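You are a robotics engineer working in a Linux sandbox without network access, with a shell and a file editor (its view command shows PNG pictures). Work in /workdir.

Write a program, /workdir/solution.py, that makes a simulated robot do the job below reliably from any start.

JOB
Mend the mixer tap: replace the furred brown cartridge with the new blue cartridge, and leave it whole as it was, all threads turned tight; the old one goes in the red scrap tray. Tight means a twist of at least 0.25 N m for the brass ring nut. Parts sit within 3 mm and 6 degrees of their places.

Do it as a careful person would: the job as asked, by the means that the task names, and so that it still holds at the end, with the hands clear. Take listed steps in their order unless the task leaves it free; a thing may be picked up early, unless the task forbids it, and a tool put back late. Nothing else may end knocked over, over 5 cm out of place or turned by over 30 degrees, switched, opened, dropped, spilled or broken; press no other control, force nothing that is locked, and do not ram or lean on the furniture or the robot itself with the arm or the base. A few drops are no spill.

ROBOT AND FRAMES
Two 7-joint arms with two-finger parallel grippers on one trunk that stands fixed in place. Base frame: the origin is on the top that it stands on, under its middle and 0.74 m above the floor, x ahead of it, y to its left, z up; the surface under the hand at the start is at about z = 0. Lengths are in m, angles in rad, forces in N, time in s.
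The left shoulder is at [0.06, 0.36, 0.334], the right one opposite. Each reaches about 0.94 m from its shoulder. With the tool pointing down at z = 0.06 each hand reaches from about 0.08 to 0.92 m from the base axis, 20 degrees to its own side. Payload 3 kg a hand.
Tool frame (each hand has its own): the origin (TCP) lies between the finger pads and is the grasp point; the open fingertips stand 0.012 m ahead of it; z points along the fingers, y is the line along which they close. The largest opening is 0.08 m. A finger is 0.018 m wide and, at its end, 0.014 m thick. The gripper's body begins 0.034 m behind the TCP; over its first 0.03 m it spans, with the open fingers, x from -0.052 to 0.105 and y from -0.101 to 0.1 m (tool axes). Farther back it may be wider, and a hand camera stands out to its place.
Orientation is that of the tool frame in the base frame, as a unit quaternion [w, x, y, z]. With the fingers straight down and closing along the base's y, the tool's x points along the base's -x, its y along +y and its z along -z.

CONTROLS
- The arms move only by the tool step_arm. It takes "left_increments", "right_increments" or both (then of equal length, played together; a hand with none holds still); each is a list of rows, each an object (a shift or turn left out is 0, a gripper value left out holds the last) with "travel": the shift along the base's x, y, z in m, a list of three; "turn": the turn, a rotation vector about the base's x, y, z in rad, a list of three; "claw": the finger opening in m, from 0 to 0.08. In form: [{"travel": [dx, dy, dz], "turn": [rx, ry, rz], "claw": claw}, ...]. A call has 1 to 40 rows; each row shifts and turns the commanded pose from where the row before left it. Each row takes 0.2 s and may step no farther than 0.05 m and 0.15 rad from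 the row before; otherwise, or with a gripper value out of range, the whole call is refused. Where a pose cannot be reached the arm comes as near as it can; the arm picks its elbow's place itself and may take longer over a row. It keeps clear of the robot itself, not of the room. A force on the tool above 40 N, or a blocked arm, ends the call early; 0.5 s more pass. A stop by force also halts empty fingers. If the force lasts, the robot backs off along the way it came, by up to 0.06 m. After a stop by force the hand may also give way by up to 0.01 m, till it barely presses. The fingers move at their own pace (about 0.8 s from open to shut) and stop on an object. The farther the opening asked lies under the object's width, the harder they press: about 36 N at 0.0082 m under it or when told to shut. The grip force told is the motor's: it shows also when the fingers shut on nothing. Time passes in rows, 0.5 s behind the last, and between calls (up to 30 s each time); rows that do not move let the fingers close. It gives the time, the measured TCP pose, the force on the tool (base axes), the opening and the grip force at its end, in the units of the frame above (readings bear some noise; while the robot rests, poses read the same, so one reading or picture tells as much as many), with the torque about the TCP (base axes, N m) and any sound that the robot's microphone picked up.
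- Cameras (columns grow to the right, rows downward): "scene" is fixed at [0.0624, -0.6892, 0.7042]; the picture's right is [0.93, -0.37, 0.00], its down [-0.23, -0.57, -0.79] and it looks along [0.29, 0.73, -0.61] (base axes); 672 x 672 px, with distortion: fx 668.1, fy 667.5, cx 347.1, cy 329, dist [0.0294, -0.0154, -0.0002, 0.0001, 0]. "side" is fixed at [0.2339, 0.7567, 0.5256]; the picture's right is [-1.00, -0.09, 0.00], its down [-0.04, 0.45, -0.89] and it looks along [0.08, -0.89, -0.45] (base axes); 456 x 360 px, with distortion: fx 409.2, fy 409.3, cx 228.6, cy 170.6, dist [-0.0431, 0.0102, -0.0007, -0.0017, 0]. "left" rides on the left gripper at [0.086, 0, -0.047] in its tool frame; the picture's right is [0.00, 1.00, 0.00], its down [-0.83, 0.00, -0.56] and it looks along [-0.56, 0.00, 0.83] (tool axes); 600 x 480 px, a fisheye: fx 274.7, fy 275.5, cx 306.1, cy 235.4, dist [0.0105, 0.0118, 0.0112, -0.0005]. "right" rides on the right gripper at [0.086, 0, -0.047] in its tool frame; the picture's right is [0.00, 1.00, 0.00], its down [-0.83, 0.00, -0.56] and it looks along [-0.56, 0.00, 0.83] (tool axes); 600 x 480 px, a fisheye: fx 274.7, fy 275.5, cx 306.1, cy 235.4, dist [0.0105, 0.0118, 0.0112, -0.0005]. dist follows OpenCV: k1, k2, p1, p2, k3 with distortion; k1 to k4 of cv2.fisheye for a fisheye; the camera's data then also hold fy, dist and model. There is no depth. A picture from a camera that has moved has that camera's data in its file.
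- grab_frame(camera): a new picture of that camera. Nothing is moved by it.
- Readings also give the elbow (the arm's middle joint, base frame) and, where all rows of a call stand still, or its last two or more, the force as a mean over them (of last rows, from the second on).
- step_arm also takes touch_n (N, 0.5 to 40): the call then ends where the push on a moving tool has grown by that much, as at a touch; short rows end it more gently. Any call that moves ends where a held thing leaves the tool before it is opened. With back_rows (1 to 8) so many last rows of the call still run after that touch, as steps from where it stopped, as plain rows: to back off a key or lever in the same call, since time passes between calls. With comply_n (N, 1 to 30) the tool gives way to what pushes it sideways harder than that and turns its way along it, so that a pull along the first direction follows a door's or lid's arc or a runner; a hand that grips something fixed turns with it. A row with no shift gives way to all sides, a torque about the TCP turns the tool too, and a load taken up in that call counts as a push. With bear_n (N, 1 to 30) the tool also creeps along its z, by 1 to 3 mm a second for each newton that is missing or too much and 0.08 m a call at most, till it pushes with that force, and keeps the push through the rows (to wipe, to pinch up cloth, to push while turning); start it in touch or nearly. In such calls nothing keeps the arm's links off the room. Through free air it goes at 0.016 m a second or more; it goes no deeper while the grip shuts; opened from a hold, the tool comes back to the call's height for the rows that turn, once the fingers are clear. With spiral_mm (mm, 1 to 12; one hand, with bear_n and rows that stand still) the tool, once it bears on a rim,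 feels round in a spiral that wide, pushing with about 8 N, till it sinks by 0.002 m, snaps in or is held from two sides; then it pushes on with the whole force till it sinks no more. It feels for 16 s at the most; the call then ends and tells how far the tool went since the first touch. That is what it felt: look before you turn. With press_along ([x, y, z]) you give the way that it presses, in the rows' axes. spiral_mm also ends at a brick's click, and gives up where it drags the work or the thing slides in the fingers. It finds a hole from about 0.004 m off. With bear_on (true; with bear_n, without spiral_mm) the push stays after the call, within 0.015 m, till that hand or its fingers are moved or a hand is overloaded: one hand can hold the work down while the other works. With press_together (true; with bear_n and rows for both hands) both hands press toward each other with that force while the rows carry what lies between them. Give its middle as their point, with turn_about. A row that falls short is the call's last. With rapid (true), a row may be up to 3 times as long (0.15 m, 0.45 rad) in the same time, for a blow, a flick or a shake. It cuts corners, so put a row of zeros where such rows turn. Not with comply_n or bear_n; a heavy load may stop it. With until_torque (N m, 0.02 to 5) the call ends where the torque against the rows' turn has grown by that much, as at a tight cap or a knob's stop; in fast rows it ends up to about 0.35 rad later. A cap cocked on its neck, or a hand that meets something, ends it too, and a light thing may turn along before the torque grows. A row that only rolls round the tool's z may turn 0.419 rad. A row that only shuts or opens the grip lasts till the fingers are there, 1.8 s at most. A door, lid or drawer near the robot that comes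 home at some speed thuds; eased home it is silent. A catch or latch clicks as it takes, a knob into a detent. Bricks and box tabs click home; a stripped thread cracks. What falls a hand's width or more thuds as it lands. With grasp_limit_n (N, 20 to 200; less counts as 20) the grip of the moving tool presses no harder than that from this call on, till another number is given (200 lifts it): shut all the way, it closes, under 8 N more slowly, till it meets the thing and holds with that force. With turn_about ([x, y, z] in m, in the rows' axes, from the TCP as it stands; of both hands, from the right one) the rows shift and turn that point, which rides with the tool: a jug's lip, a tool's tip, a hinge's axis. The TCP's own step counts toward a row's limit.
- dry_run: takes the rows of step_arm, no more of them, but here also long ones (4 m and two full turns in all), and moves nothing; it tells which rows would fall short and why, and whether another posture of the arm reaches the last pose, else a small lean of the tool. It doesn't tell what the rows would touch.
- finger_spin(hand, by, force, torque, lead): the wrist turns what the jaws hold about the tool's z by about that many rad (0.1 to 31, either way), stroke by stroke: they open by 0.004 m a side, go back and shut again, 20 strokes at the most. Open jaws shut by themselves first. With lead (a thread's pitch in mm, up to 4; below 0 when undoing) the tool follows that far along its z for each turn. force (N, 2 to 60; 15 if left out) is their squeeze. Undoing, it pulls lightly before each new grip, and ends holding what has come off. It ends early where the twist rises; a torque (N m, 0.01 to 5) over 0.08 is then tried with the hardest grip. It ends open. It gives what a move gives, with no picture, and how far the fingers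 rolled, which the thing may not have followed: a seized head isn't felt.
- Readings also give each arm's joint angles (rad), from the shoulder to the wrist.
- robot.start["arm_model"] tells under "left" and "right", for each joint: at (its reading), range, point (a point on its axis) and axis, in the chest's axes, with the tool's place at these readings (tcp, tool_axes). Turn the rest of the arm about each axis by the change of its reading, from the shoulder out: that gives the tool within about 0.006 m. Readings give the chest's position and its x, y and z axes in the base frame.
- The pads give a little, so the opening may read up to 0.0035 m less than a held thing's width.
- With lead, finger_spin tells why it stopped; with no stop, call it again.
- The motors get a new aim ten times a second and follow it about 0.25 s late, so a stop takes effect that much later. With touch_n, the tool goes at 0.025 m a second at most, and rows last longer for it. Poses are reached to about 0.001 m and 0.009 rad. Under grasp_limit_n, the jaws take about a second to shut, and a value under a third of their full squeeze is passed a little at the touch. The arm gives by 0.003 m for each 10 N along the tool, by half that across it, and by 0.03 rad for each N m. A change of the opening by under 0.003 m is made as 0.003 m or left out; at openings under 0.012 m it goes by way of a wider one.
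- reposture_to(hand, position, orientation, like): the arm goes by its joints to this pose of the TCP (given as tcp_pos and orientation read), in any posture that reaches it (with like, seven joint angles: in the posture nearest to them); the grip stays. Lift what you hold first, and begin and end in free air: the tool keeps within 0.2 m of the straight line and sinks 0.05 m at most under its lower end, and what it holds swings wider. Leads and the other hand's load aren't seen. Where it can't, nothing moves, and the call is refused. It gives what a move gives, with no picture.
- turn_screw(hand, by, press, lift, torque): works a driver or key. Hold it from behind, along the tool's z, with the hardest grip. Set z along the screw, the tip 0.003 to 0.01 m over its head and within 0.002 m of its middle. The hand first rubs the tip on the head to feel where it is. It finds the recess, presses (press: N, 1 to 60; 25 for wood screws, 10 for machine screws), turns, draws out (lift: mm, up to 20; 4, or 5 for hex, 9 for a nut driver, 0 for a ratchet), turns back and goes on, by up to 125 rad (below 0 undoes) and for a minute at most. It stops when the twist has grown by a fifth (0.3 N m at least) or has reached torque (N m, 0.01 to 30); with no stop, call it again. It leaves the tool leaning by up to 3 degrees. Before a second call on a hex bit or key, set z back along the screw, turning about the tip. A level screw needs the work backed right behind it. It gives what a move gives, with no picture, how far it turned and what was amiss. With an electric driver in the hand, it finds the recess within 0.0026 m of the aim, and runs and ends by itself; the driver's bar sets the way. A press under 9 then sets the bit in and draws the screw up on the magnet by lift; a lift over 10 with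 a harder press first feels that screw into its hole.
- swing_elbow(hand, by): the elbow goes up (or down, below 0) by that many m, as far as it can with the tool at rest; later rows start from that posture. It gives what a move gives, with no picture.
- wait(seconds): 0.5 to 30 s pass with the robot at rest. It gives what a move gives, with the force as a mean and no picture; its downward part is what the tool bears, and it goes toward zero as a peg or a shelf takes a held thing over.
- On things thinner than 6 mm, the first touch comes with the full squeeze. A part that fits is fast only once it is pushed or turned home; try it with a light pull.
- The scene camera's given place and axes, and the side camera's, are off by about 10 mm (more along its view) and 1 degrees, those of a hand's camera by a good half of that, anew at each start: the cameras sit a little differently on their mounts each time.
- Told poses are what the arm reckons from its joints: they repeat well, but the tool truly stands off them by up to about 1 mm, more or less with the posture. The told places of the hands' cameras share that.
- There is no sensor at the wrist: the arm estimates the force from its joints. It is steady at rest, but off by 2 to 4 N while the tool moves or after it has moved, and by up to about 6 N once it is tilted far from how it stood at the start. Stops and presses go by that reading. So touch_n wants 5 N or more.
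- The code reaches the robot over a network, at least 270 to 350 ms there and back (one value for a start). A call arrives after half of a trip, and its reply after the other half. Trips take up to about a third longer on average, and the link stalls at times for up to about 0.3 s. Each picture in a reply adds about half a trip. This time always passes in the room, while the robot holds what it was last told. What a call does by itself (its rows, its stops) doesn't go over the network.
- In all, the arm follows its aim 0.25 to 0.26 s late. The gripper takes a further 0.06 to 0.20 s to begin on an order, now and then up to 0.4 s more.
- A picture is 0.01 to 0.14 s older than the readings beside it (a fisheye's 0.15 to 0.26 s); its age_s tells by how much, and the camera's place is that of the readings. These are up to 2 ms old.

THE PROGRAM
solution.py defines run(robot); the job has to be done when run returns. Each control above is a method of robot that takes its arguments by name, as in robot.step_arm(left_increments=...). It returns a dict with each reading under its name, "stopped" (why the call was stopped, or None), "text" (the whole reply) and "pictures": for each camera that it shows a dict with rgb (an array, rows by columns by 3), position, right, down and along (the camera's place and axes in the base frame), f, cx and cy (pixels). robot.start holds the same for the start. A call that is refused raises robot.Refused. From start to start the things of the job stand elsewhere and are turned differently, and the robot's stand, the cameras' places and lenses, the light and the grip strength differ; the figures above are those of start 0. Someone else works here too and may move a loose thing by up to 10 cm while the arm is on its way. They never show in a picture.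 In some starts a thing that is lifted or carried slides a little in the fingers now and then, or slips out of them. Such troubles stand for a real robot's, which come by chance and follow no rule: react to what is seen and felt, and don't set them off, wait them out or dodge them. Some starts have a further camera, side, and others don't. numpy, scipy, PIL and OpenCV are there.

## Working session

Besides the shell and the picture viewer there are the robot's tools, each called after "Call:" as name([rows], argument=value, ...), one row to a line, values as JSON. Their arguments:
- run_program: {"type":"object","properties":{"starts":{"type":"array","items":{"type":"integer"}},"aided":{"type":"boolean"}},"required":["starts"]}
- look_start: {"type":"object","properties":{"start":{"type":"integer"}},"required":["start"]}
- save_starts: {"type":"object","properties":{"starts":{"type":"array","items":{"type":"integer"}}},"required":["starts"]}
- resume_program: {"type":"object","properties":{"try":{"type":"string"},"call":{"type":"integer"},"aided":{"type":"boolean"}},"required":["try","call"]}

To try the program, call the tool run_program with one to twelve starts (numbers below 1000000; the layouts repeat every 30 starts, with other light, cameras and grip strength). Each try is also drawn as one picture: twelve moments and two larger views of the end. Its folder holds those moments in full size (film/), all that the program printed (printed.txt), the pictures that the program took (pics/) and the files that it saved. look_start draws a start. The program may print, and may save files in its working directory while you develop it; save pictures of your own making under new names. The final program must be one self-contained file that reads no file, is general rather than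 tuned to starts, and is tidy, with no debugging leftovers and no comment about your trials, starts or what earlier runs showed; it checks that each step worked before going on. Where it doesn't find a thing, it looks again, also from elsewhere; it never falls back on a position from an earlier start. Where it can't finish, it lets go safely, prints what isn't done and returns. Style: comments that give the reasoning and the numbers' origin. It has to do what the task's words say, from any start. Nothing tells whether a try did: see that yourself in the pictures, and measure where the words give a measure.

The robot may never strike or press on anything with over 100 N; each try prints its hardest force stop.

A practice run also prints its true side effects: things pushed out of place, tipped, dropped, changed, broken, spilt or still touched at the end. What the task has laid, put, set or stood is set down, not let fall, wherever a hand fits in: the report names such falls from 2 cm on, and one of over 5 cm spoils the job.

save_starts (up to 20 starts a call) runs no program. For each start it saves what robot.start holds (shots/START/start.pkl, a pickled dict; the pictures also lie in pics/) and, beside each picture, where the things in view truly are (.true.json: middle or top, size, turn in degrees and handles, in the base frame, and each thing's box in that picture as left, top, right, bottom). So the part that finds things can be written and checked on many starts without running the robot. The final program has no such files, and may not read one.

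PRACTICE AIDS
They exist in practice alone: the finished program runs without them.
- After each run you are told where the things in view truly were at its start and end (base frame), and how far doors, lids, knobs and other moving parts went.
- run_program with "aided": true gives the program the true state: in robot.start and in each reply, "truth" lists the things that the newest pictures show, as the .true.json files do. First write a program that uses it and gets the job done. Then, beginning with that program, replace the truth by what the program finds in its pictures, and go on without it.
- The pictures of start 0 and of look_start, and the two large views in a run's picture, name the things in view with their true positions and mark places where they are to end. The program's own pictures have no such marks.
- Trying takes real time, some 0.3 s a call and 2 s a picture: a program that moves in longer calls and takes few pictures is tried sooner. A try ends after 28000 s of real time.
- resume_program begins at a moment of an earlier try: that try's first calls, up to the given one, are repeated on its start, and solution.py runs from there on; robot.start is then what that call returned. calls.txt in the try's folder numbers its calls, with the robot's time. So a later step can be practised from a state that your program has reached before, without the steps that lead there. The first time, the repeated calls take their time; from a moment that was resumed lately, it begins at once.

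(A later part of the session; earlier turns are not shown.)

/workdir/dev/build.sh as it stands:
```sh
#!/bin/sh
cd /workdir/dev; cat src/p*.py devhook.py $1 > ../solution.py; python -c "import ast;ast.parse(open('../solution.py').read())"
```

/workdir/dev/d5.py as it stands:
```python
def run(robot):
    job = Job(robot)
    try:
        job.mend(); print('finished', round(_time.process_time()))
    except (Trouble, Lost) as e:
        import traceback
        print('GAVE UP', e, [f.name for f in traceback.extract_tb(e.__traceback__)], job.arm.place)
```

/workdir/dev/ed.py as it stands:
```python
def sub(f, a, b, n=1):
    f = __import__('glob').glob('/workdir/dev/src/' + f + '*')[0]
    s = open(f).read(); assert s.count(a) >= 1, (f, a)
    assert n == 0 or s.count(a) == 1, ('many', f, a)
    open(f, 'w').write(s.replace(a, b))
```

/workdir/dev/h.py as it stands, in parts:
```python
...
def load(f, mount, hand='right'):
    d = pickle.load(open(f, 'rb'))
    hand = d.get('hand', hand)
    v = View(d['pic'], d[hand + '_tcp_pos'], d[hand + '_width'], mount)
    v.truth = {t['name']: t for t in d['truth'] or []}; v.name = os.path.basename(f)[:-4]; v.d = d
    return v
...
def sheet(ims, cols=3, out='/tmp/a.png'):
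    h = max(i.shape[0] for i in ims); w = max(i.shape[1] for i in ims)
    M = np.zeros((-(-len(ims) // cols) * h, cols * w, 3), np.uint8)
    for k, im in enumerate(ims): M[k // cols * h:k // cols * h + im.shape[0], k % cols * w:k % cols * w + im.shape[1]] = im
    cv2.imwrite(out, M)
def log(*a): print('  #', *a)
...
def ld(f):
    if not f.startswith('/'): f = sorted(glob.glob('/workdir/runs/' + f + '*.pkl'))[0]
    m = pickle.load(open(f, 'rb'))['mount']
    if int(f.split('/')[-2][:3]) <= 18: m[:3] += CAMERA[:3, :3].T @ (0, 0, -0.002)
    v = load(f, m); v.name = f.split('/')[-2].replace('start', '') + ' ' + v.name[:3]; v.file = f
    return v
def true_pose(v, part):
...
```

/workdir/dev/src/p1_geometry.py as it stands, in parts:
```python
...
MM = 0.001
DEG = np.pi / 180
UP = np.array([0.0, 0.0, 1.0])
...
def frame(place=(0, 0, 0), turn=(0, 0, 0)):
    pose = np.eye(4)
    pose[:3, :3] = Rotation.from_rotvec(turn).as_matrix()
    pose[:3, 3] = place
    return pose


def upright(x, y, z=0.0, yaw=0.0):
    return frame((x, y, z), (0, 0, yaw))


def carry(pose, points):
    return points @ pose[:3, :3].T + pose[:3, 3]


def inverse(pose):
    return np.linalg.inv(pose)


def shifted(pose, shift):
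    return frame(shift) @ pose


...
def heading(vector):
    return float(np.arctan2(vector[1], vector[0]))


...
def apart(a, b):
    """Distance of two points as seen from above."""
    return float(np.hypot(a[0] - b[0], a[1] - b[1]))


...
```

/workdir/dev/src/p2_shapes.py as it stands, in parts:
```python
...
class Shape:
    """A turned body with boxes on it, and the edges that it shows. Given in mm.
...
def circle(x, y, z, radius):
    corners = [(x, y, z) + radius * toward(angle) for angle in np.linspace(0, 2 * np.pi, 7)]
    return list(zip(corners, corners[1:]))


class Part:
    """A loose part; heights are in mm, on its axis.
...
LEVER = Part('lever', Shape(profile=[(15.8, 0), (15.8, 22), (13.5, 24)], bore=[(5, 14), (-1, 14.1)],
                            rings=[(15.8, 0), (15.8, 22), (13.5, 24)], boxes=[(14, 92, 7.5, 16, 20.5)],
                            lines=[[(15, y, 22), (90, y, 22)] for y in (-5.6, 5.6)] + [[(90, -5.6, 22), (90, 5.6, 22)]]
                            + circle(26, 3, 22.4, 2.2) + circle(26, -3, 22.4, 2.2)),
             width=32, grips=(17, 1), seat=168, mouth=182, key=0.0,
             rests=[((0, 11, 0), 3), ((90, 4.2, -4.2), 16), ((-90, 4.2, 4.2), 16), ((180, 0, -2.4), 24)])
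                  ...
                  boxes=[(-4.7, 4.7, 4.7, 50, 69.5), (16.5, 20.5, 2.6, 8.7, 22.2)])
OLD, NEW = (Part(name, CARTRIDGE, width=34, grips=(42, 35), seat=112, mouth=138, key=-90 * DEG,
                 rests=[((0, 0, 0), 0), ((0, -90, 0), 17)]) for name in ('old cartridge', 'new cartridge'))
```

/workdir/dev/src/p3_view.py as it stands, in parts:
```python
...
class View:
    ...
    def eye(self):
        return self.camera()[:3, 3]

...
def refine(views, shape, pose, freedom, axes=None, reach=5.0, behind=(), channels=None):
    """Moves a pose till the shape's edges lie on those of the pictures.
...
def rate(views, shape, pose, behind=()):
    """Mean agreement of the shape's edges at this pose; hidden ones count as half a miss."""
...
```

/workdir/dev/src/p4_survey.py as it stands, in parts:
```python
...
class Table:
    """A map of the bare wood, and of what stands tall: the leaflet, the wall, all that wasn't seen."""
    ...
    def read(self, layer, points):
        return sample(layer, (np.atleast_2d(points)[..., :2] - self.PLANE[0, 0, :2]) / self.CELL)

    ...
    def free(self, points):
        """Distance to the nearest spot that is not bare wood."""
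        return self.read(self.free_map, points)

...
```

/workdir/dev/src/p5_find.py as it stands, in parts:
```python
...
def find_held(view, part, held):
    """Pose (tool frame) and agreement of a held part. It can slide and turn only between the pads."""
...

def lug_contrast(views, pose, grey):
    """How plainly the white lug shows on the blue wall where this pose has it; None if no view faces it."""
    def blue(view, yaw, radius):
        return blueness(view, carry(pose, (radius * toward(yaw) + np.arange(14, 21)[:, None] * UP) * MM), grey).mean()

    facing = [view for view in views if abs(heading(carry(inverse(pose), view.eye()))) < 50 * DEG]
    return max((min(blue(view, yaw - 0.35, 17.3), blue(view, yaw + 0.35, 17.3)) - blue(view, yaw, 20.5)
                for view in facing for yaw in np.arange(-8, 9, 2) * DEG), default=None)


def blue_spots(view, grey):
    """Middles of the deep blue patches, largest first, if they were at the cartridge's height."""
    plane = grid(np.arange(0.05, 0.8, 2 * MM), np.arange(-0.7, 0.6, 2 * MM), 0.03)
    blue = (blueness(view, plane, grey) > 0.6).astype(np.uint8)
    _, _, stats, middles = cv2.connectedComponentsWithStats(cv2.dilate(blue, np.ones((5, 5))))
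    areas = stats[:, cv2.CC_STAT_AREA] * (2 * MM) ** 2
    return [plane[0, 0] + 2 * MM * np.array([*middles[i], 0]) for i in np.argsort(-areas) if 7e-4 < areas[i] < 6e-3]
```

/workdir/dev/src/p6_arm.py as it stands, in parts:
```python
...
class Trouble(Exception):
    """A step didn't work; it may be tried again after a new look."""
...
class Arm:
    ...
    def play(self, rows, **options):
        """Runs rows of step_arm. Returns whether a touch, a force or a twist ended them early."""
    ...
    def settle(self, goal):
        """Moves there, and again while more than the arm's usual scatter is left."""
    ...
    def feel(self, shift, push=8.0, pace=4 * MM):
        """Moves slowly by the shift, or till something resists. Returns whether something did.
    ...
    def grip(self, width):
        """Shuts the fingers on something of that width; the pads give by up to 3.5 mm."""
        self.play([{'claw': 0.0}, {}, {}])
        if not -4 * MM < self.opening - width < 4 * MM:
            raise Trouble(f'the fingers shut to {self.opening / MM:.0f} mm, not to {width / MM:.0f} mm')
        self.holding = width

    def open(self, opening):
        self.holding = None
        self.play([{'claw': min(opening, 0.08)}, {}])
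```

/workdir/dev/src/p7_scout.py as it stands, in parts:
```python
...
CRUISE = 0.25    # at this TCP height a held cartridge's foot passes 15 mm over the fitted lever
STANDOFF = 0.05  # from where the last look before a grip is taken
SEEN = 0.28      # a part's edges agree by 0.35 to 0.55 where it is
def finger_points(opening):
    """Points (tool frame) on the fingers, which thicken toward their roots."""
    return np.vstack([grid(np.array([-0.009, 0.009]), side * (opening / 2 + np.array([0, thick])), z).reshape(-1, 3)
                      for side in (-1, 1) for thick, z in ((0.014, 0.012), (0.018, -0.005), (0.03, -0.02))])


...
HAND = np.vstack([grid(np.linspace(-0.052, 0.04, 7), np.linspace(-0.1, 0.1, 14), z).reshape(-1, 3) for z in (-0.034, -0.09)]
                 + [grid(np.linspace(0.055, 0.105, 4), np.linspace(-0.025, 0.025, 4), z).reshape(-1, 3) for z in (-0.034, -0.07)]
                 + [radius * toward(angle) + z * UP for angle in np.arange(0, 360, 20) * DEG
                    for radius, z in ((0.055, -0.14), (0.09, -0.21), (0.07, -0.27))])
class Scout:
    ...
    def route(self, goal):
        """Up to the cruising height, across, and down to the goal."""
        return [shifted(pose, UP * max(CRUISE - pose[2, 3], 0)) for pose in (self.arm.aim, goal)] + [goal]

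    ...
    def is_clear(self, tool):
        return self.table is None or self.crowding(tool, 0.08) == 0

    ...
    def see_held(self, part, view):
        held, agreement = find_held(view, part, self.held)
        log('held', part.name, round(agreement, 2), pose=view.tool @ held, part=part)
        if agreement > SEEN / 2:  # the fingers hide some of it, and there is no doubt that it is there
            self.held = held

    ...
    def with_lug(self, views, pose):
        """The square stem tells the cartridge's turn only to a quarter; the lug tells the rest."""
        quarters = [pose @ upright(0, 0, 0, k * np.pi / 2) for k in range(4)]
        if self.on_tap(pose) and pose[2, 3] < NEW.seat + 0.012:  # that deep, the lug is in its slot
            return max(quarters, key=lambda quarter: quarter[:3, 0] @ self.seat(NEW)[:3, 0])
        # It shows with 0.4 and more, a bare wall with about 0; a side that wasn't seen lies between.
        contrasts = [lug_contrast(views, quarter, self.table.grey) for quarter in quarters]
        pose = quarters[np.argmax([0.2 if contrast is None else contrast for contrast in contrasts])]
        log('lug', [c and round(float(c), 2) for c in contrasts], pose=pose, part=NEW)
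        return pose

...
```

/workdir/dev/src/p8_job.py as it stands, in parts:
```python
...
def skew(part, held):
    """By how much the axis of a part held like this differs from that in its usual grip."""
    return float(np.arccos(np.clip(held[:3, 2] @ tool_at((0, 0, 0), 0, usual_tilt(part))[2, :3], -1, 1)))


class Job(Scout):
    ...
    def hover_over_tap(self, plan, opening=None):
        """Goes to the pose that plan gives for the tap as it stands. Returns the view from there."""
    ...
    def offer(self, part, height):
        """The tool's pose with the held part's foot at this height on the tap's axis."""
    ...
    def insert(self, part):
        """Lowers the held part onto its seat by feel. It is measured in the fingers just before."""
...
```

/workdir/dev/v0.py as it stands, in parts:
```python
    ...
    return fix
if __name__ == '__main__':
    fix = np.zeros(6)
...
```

```bash
cat > /tmp/map1.py <<'E'
import sys; sys.path.insert(0,'/workdir/dev')
from h import *
def survey(r):
    fs=sorted(glob.glob('/workdir/runs/'+r+'/00*survey*.pkl'))
    m=pickle.load(open(sorted(glob.glob('/workdir/runs/'+r+'/0*.pkl'))[-1],'rb'))['mount']
    vs=[load(f,m) for f in fs]
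    l=[x for x in open('/workdir/runs/'+r+'/log.txt') if x.startswith('# tap')][-1].replace('[',' ').replace(']',' ').split()
    tap=upright(float(l[2]),float(l[3]),0,float(l[4])*DEG)
    return vs,tap
if __name__=='__main__':
  ims=[]
  for r in sys.argv[1:]:
    vs,tap=survey(r); T=Table(vs,tap)
    im=np.zeros(T.room_map.shape+(3,),np.uint8)+90
    im[T.free_map>0]=(90,150,200); im[T.room_map<0]=(30,30,30)
    def px(p): return tuple(((np.array(p[:2])-T.PLANE[0,0,:2])/T.CELL).astype(int))
    cv2.circle(im,px(tap[:3,3]),5,(255,255,255),1)
    tr={}
    for v in vs: tr.update(v.truth)
    t=tr.get('mixer tap leaflet')
    if t:
        c=carry(upright(*t['centre'][:2],0,t['yaw']*DEG),np.array([[a*t['size'][0]/2,b*t['size'][1]/2,0] for a,b in((1,1),(1,-1),(-1,-1),(-1,1))]))
        cv2.polylines(im,[np.array([px(p) for p in c],np.int32)],True,(0,255,0)); print(r,t['centre'],t['size'],t['yaw'],t['tilt'])
    im=cv2.resize(im,None,fx=1.3,fy=1.3,interpolation=cv2.INTER_NEAREST); cv2.putText(im,r,(3,14),0,0.45,(0,255,255),1); ims.append(im)
  sheet(ims,6)
E
python /tmp/map1.py 023_start0 023_start1 023_start2 023_start4 023_start5 023_start6 023_start7 023_start9 021_start3 021_start16 022_start32 022_start46; ls /workdir/runs/021_start16; grep -n -B8 -A6 'TROUBLE' /workdir/runs/021_start16/log.txt | cut -c1-230
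```

```text
023_start0 [0.512, 0.168, 0.133] [0.42, 0.193, 0.265] -84.0 0
023_start1 [0.622, 0.225, 0.133] [0.42, 0.193, 0.265] -88.0 0
023_start2 [0.578, 0.217, 0.133] [0.42, 0.193, 0.265] -86.0 0
023_start4 [0.613, 0.21, 0.133] [0.42, 0.193, 0.265] -85.0 0
023_start5 [0.517, 0.247, 0.133] [0.42, 0.193, 0.265] -93.0 0
023_start6 [0.517, 0.1, 0.133] [0.42, 0.193, 0.265] -87.0 0
023_start7 [0.609, 0.216, 0.133] [0.42, 0.193, 0.265] -86.0 0
023_start9 [0.594, 0.229, 0.133] [0.42, 0.193, 0.265] -93.0 0
021_start3 [0.589, 0.159, 0.133] [0.42, 0.193, 0.265] -100.0 0
021_start16 [0.608, 0.273, 0.133] [0.42, 0.193, 0.265] -85.0 0
022_start32 [0.578, 0.217, 0.133] [0.42, 0.193, 0.265] -86.0 0
022_start46 [0.608, 0.273, 0.133] [0.42, 0.193, 0.265] -85.0 0
000_survey_.pkl
001_survey_.pkl
002_survey-measure_tap_.pkl
003_survey-measure_tap_.pkl
004_survey-measure_tap_.pkl
005_survey-measure_tap_.pkl
006_survey-measure_tap_.pkl
007_survey-measure_tap_.pkl
008_search-look_over_newcartridge.pkl
009_examine-look_round_newcartridge.pkl
010_examine-look_round_newcartridge.pkl
011_examine-look_round_newcartridge.pkl
012_pull_off-hover_over_tap_lever.pkl
013_park-set_down_lever.pkl
014_park-set_down_lever.pkl
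015_pull_off-hover_over_tap_dome.pkl
016_park-set_down_dome.pkl
017_set_down-shake_off_dome.pkl
018_park-set_down_dome.pkl
019_unscrew-hover_over_tap_.pkl
020_park-set_down_ringnut.pkl
021_park-set_down_ringnut.pkl
022_pull_off-hover_over_tap_oldcartridge.pkl
023_scrap-see_tray_oldcartridge.pkl
024_scrap-set_down_oldcartridge.pkl
025_scrap-set_down_oldcartridge.pkl
026_check_scrap-see_tray_oldcartridge.pkl
027_fetch-look_over_newcartridge.pkl
028_fetch-pick_up_newcartridge.pkl
029_insert-hover_over_tap_newcartridge.pkl
030_fit-insert_newcartridge.pkl
031_check_seat-hover_over_tap_newcartridge.pkl
032_fetch-look_over_ringnut.pkl
033_fetch-pick_up_ringnut.pkl
034_search-look_over_ringnut.pkl
035_examine-look_round_ringnut.pkl
036_examine-look_round_ringnut.pkl
037_examine-look_round_ringnut.pkl
038_examine-look_round_ringnut.pkl
039_fetch-pick_up_ringnut.pkl
040_search-look_over_ringnut.pkl
041_examine-look_round_ringnut.pkl
042_examine-look_round_ringnut.pkl
043_examine-look_round_ringnut.pkl
044_examine-look_round_ringnut.pkl
045_fetch-pick_up_ringnut.pkl
046_insert-hover_over_tap_ringnut.pkl
047_fit-insert_ringnut.pkl
048_check_seat-hover_over_tap_ringnut.pkl
049_fetch-look_over_dome.pkl
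050_fetch-pick_up_dome.pkl
051_insert-hover_over_tap_dome.pkl
052_fit-insert_dome.pkl
053_check_seat-hover_over_tap_dome.pkl
054_fetch-look_over_lever.pkl
055_fetch-pick_up_lever.pkl
056_insert-hover_over_tap_lever.pkl
057_fit-insert_lever.pkl
058_check_seat-hover_over_tap_lever.pkl
059_check_scrap-see_tray_.pkl
calls.txt
film
film.png
log.txt
pics
printed.txt
solution.py
202-[333.8] r p=[ 0.4905 -0.1099  0.2505] yaw=-179.7 lean=[-0.   0.2] F=[-1.   1.8 -2.4] Tz=0.02 w=0.0798 g=0 j7=0.71 
203-@ 032_fetch-look_over_ringnut
204-# see ring nut 0.51 at [ 0.49  -0.109  0.014] tilt 1 ERR [-1.   1.6  0.1]  truetilt 0
205-# grasp 0.04 skew 1
206-[336.0] r p=[ 0.4906 -0.11    0.2506] yaw=-179.9 lean=[-0.   0.3] F=[-1.3  1.4 -2.1] Tz=0.06 w=0.0798 g=0 j7=0.71 
207-[338.2] r p=[ 0.4895 -0.1084  0.0728] yaw=177.9 lean=[0.2 0.1] F=[-1.4  1.3 -0.2] Tz=0.05 w=0.0718 g=0 j7=1.09 
208-@ 033_fetch-pick_up_ringnut
209-# see ring nut 0.06 at [ 0.5   -0.101  0.014] tilt 1 ERR [-0.2 70.7 -0.1]  truetilt 0
210:# TROUBLE the ring nut is no longer where it was
211-[340.0] r p=[ 0.4899 -0.1087  0.0733] yaw=177.9 lean=[ 0.2 -0. ] F=[-1.   0.9 -0.2] Tz=0.02 w=0.0718 g=0 j7=1.09 
212-[343.1] r p=[ 0.4893 -0.1092  0.1123] yaw=177.9 lean=[ 0.3 -0. ] F=[ 0.   1.  -1.5] Tz=-0.11 w=0.0718 g=0 j7=1.00 
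213-[345.1] r p=[ 0.4895 -0.1092  0.2489] yaw=177.9 lean=[ 0.1 -0.1] F=[-0.7 -0.8 -0.2] Tz=0.00 w=0.0718 g=0 j7=0.40 
214-[346.3] r p=[ 0.4899 -0.1092  0.2493] yaw=-179.9 lean=[-0.  0.] F=[-1.6 -1.  -0.7] Tz=-0.02 w=0.0798 g=0 j7=0.37 
215-@ 034_search-look_over_ringnut
216-# candidates ring nut [(np.float64(0.47), array([ 0.499, -0.17 ,  0.015])), (np.float64(0.36), array([0.339, 0.031, 0.058])), (np.float64(0.35), array([ 0.498, -0.17 ,  0.02 ]))]
--
234-@ 039_fetch-pick_up_ringnut
235-# see ring nut 0.5 at [ 0.5   -0.171  0.013] tilt 0 ERR [ 0.1  0.6 -0.8]  truetilt 0
236-[388.6] r p=[ 0.4991 -0.1716  0.0568] yaw=-171.9 lean=[ 0.1 -0.1] F=[ 0.   0.3 -1.3] Tz=0.13 w=0.0718 g=0 j7=0.76 
237-[389.7] r p=[ 0.4993 -0.1717  0.0571] yaw=-172.0 lean=[ 0.1 -0.1] F=[-0.4  0.2 -1.1] Tz=0.13 w=0.0718 g=0 j7=0.77 
238-[390.7] r p=[ 0.5003 -0.1716  0.0568] yaw=-172.0 lean=[ 0.1 -0.1] F=[-0.4  0.6 -1.3] Tz=0.16 w=0.0718 g=0 j7=0.76 
239-[393.4] r p=[ 0.5005 -0.1715  0.0221] yaw=-172.0 lean=[ 0.1 -0.1] F=[-1.4  0.8 -0.3] Tz=0.11 w=0.0718 g=0 j7=0.84 
240-[395.2] r p=[ 0.5005 -0.1715  0.0222] yaw=-172.0 lean=[-0.1  0.2] F=[-1.2  0.7 -0.3] Tz=0.09 w=0.0501 g=28 j7=0.83 
241-[396.9] r p=[ 0.5006 -0.1719  0.1281] yaw=-172.0 lean=[-0.2  0.2] F=[-0.5 -0.5 -1.3] Tz=0.00 w=0.0160 g=0 j7=0.56 stopped in row 5 (right hand): the held thing left the tool; the commanded pose is now the measured one
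242:# TROUBLE the part slipped out of the fingers
243-[398.8] r p=[ 0.5005 -0.1718  0.1278] yaw=-171.9 lean=[-0.2  0.2] F=[-0.6  0.  -1.1] Tz=-0.01 w=0.0722 g=0 j7=0.56 
244-[401.6] r p=[ 0.5004 -0.1716  0.1682] yaw=-172.0 lean=[-0.2  0.2] F=[-0.4  0.  -2.2] Tz=0.07 w=0.0722 g=0 j7=0.41 
245-[403.6] r p=[ 0.5001 -0.1709  0.2503] yaw=-171.9 lean=[-0.1  0.2] F=[-0.5  0.  -1. ] Tz=-0.04 w=0.0722 g=0 j7=0.12 
246-[405.1] r p=[ 0.5009 -0.1726  0.2498] yaw=179.7 lean=[0. 0.] F=[-1.3  1.5 -1.2] Tz=0.04 w=0.0800 g=0 j7=0.25 
247-@ 040_search-look_over_ringnut
248-# candidates ring nut [(np.float64(0.52), array([ 0.5  , -0.142,  0.014])), (np.float64(0.33), array([ 0.408, -0.174,  0.025])), (np.float64(0.39), array([ 0.5  , -0.142,  0.015]))]
```

View /tmp/a.png

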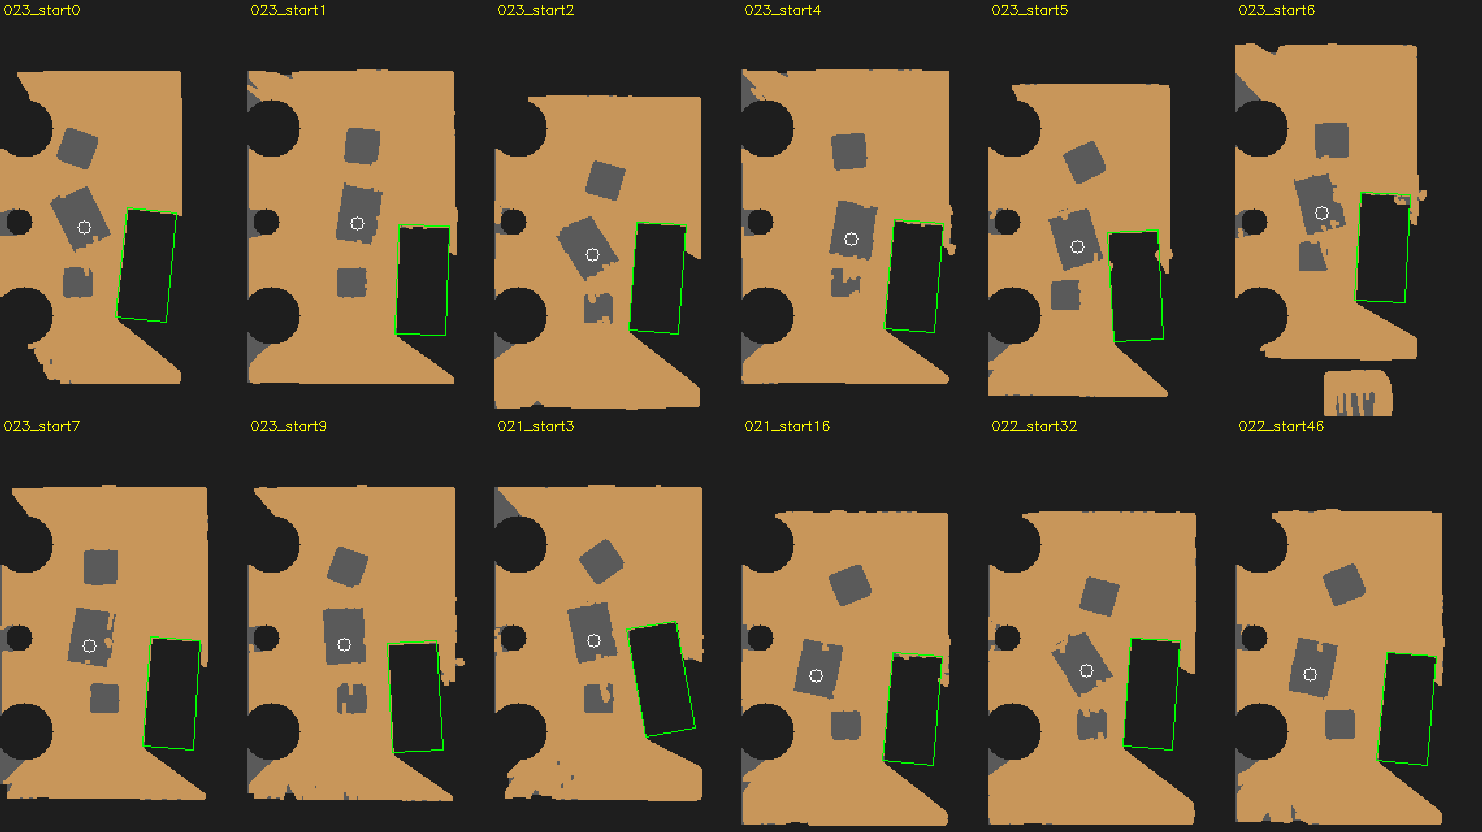

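```bash
cd /workdir/dev; cp -r src /tmp/src_before_ctx; python - <<'EOF'
from ed import sub
# lug
sub('p2', """OLD, NEW = (Part(name""", """LUG = Shape(boxes=[(17.5, 20.5, 2.6, 13, 22.2)], step=1)  # what shows of it above the band
OLD, NEW = (Part(name""")
s=open('src/p5_find.py').read()
a=s.index('def lug_contrast'); b=s.index('def blue_spots')
s=s[:a]+'''def lug_shows(views, pose):
    """The agreement of the lug's edges: about 0.4 if it is there, 0 if not, None if no view faces it."""
    facing = [view for view in views if abs(heading(carry(inverse(pose), view.eye()))) < 50 * DEG]
    return max((rate([view], LUG, pose @ upright(0, 0, 0, yaw)) for view in facing for yaw in np.arange(-6, 7, 2) * DEG),
               default=None)


'''+s[b:]
open('src/p5_find.py','w').write(s)
sub('p7', """        # It shows with 0.4 and more, a bare wall with about 0; a side that wasn't seen lies between.
        contrasts = [lug_contrast(views, quarter, self.table.grey) for quarter in quarters]
        pose = quarters[np.argmax([0.2 if contrast is None else contrast for contrast in contrasts])]
        log('lug', [c and round(float(c), 2) for c in contrasts], pose=pose, part=NEW)
""", """        # If no view shows it, it is on a side that none faced; the look in the hand checks that guess.
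        quarters.sort(key=lambda quarter: quarter[0, 0])
        scores = [lug_shows(views, quarter) for quarter in quarters]
        pose = quarters[np.argmax([SEEN / 2 if score is None else score for score in scores])]
        log('lug', [c and round(float(c), 2) for c in scores], pose=pose, part=NEW)
""")
EOF
cat > /tmp/lug4.py <<'E'
import sys; sys.path.insert(0,'/workdir/dev')
from h import *
for r in sorted(glob.glob('/workdir/runs/02[123]_*')):
    r=os.path.basename(r)
    vs=[ld(f) for f in sorted(glob.glob('/workdir/runs/'+r+'/0[01][0-289]*look_round_newcartridge.pkl'))[:4]]
    p=true_pose(vs[0],NEW)
    p,a=refine(vs,NEW.shape,p,(3*MM,3*MM,2*MM,.03,.03,.05),reach=3)
    out=[lug_shows(vs,p@upright(0,0,0,k*np.pi/2)) for k in range(4)]
    hs=[]
    for f in sorted(glob.glob('/workdir/runs/'+r+'/0*insert*newcartridge.pkl'))[:2]:
        v=ld(f); p=true_pose(v,NEW)
        if p is None: continue
        held,a=find_held(v,NEW,inverse(v.tool)@p); hs.append(round(lug_shows([v],v.tool@held) or -9,2))
    for f in sorted(glob.glob('/workdir/runs/'+r+'/0*scrap-set_down_oldcartridge.pkl'))[:0]: pass
    print(r,[c and round(float(c),2) for c in out],hs)
E
python /tmp/lug4.py
```

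```text
021_start0 [None, -0.04, -0.06, -0.09] [np.float64(0.49), np.float64(0.5)]
021_start16 [0.38, -0.0, -0.03, None] [np.float64(0.53), np.float64(0.54)]
021_start3 [0.37, 0.04, 0.03, 0.05] [np.float64(0.49), np.float64(0.5)]
021_start5 [None, -0.05, -0.06, None] []
022_start0 [0.37, -0.04, -0.07, None] []
022_start1 [0.39, -0.02, -0.01, 0.02] []
022_start32 [0.37, -0.0, -0.02, 0.04] []
022_start4 [0.36, 0.02, 0.07, 0.01] []
022_start46 [0.45, -0.04, -0.05, 0.02] []
022_start7 [0.4, 0.02, -0.03, 0.02] []
023_start0 [0.37, -0.03, -0.05, None] []
023_start1 [0.39, -0.02, 0.01, 0.05] []
023_start2 [0.39, -0.01, -0.04, -0.01] [np.float64(0.43), np.float64(0.44)]
023_start4 [0.37, 0.01, 0.02, 0.04] []
023_start5 [None, -0.03, -0.08, None] []
023_start6 [0.43, -0.04, -0.02, 0.01] [np.float64(0.5), np.float64(0.53)]
023_start7 [0.41, 0.01, -0.04, 0.01] [np.float64(0.51), np.float64(0.51)]
023_start9 [0.41, 0.03, -0.01, -0.01] [np.float64(0.51), np.float64(0.52)]
```

```bash
cd /workdir/dev; python - <<'EOF'
from ed import sub
sub('p4', """        self.free_map = cv2.distanceTransform(bare, cv2.DIST_L2, 5) * self.CELL
""", """        self.free_map = self.distances(bare)
        # The leaflet hides up to half of the wall's foot.
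        self.wall = np.percentile((self.PLANE[..., 0] * bare).max(1)[bare.any(1)], 75)
""")
sub('p4', """        for x, y, radius in ((0.04, 0.36, 0.11), (0.04, -0.36, 0.11), (0.02, 0.0, 0.05)):  # the robot's feet and mast
            tall[np.hypot(self.PLANE[..., 0] - x, self.PLANE[..., 1] - y) < radius] = 1
        self.room_map = (cv2.distanceTransform(1 - tall, cv2.DIST_L2, 5)
                         - cv2.distanceTransform(tall, cv2.DIST_L2, 5)) * self.CELL
""", """        for x, y, radius in ((0.03, 0.36, 0.09), (0.03, -0.36, 0.09), (0.02, 0.0, 0.05)):  # the robot's feet and mast
            tall[np.hypot(self.PLANE[..., 0] - x, self.PLANE[..., 1] - y) < radius] = 1
        self.room_map = self.distances(1 - tall)

    def distances(self, mask):
        \"\"\"Each cell's distance to the mask's border; below 0 outside the mask.\"\"\"
        return (cv2.distanceTransform(mask, cv2.DIST_L2, 5) - cv2.distanceTransform(1 - mask, cv2.DIST_L2, 5)) * self.CELL
""")
sub('p4', """        \"\"\"Distance to the nearest spot that is not bare wood.\"\"\"
        return self.read(self.free_map, points)
""", """        \"\"\"Distance to the nearest spot that is not bare wood; below 0 in a tray or on the slab.\"\"\"
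        return self.read(self.free_map, points)

    def gap(self, points):
        \"\"\"The least distance of these points from the wall and from what else stands tall.\"\"\"
        # The leaflet is 0.27 m high and leans back by 20 degrees, which leaves room above its foot.
        room = np.maximum(self.room(points), self.room(points - points[:, 2:] * (0.3, 0, 0)))
        return min(self.wall - points[:, 0].max(), room[points[:, 2] < 0.28].min(initial=1))
""")
sub('p6', """        \"\"\"Shuts the fingers on something of that width; the pads give by up to 3.5 mm.\"\"\"
        self.play([{'claw': 0.0}, {}, {}])
        if not -4 * MM < self.opening - width < 4 * MM:""", """        \"\"\"Shuts the fingers on something of that width. The pads give by up to 3.5 mm; a tray's rim adds 3.\"\"\"
        self.play([{'claw': 0.0}, {}, {}])
        if not -4 * MM < self.opening - width < 2 * MM:""")
sub('p7', """        \"\"\"Up to the cruising height, across, and down to the goal.\"\"\"
        return [shifted(pose, UP * max(CRUISE - pose[2, 3], 0)) for pose in (self.arm.aim, goal)] + [goal]

    def travel(self, goal, opening=None):
        up, *onward = self.route(goal)
""", """        \"\"\"Up, off the wall, across and down to the goal. Near the leaflet the way goes higher.\"\"\"
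        ends, height, limit = (self.arm.aim, goal), CRUISE, np.inf
        if self.table is not None:
            line = np.linspace(*(pose[:3, 3] * (1, 1, 0) + 0.2 * UP for pose in ends), 20)
            height += 0.09 * (self.table.gap(line) < 0.1)
            limit = self.table.wall - 0.13  # the palm needs 0.115 m to turn round
        start, end = (shifted(pose, UP * max(height - pose[2, 3], 0)) for pose in ends)
        detour = [shifted(pose, (limit - pose[0, 3], 0, 0)) for pose in (start, end) if pose[0, 3] > limit]
        return [start, *detour, end, goal]

    def travel(self, goal, opening=None):
        up, *onward = self.route(goal)
""")
sub('p7', """        \"\"\"The first of these tool poses that the arm can get to, or None.\"\"\"
        refused = []
        for tool in filter(self.arm.reaches, tools):
""", """        \"\"\"The first of these tool poses that the arm can get to without touching wall or leaflet, or None.\"\"\"
        refused = []
        for tool in filter(self.arm.reaches, tools):
            if self.table is not None and self.table.gap(carry(tool, APPROACH)) < 5 * MM:
                continue
""")
sub('p7', """(0.07, -0.27))])
""", """(0.07, -0.27))])
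APPROACH = np.vstack([HAND, HAND - STANDOFF * UP])  # the room that it takes up as it comes and goes
""")
sub('p7', """        hand = carry(tool, HAND)
        points = np.vstack([hand, carry(tool, finger_points(opening))])
""", """        hand, fingers = carry(tool, HAND), carry(tool, finger_points(opening))
        points = np.vstack([hand, fingers])
""")
sub('p7', """        # The leaflet leans back by 20 degrees, which leaves room above its foot.
        room = self.table.room(points) + 0.25 * points[:, 2]
        floor = np.where(self.table.free(hand) > 0.01, 0.004, 0.028)  # the trays' rims are 25 mm high
        return count + 100 * max(0.015 - room.min(), 0) + 300 * max((floor - hand[:, 2]).max(), 0)
""", """        # The trays' rims are 25 mm high and run just inside where the bare wood ends.
        count += 2 * ((fingers[:, 2] < RIM) & (abs(self.table.free(fingers) + 0.004) < 0.012)).any()
        floor = np.where(self.table.free(hand) > 0.01, 0.004, RIM)
        return count + 50 * max(0.025 - self.table.gap(points), 0) + 300 * max((floor - hand[:, 2]).max(), 0)
""")
sub('p7', """SEEN = 0.28 """, """RIM = 0.028      # the height that clears a tray
SEEN = 0.28 """)
sub('p7', """        self.lying.pop(part, None)
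        if near""", """        if near""")
sub('p7', """        self.held = None  # the held part's pose in the tool frame
""", """        self.held = None  # the held part's pose in the tool frame
        self.misses = []  # tool poses at which a grip has failed
""")
sub('p7', """if self.table is None or self.crowding""" if False else """    def is_clear(self, tool):""", """    def is_clear(self, tool):""")
sub('p8', """        self.arm.settle(tool @ frame(-0.035 * UP))
        if self.arm.feel(0.035 * tool[:3, 2], push=10):
            raise Trouble(f'the fingers met something at the {part.name}')
        self.arm.grip(part.width)
""", """        self.arm.settle(tool @ frame(-0.035 * UP))
        self.misses.append(tool)
        if self.arm.feel(0.035 * tool[:3, 2], push=10):
            raise Trouble(f'the fingers met something at the {part.name}')
        self.arm.grip(part.width)
        self.misses.pop()
""")
sub('p8', """            if part in (NEW, LEVER) and pose[2, 2] > 0.7:  # the camera""", """            # What was in the way before is passed best with the fingers closing another way.
            total += sum(4 * (miss[:3, 1] @ tool[:3, 1]) ** 4 + 2 * np.allclose(miss, tool, atol=0.15)
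                         for miss in self.misses if apart(miss[:3, 3], tool[:3, 3]) < 0.02)
            if part in (NEW, LEVER) and pose[2, 2] > 0.7:  # the camera""")
sub('p8', """            self.see_held(part, self.hover_over_tap(lambda: self.offer(part, 0.195)))
            if skew(part, self.held) > 40 * DEG:
                break
""", """            view = self.hover_over_tap(lambda: self.offer(part, 0.195))
            self.see_held(part, view)
            lug = lug_shows([view], view.tool @ self.held) if part is NEW else None
            if skew(part, self.held) > 40 * DEG or lug is not None and lug < SEEN / 2:
                break
""")
sub('p8', """2 * np.minimum(self.table.room(spots), 0.13)""", """1.3 * np.minimum(self.table.room(spots), 0.2)""")
EOF
grep -n "self.lying" src/p7_scout.py; grep -h " g=[1-9]" /workdir/runs/02[13]*/log.txt | grep -o 'w=[0-9.]*' | sort | uniq -c | awk '$1>3' | tr '\n' ' '
```

```text
31:        self.lying = {}   # the last known pose of each loose part
67:        things = [(part.shape, pose) for part, pose in self.lying.items() if part is not but]
68:        things += [(SLAB, self.tap), (BODY if but in self.lying and self.on_tap(self.lying[but]) else WHOLE_TAP, self.tap)]
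188:        pose, agreement = find_near(view, part, self.lying[part], self.screens(), drag)
191:            self.lying[part] = pose
202:        others = [carry(pose, other.middle) for other, pose in self.lying.items() if other is not part]
229:        self.lying[part] = self.with_lug(views, pose) if part is NEW and pose[2, 2] > 0.7 else pose
    556 w=      36 w=0.0000      97 w=0.0307      42 w=0.0310       6 w=0.0312      31 w=0.0313      33 w=0.0314      47 w=0.0315       7 w=0.0317      43 w=0.0336      92 w=0.0338      35 w=0.0339      15 w=0.0495     130 w=0.0496      46 w=0.0497      57 w=0.0498      69 w=0.0499      80 w=0.0500      11 w=0.0501      12 w=0.0502       4 w=0.0524       6 w=0.0557      14 w=0.0559      11 w=0.0560      26 w=0.0561      57 w=0.0562      11 w=0.0563       6 w=153.6       7 w=157.7       6 w=165.3       9 w=170.8       4 w=171.1       7 w=172.2       4 w=172.4       6 w=172.5       8 w=172.7       5 w=172.8       6 w=175.8       7 w=176.0       5 w=176.1       4 w=176.2       5 w=176.3       4 w=177.4       8 w=177.6       8 w=178.1       6 w=178.5      11 w=179.1       5 w=179.2      10 w=179.4      11 w=179.5       9 w=179.7      18 w=179.8      37 w=179.9      32 w=180.0       4 w=26.8       4 w=26.9       5 w=27.1       4 w=28.4      12 w=28.6       5 w=28.8       7 w=29.0       7 w=32.2       8 w=33.6       5 w=33.7       5 w=34.0       4 w=34.3       4 w=36.1       4 w=43.4       4 w=43.5       4 w=43.7 
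```

```bash
cd /workdir/dev; ./build.sh d5.py
```

```text
(no output)
```

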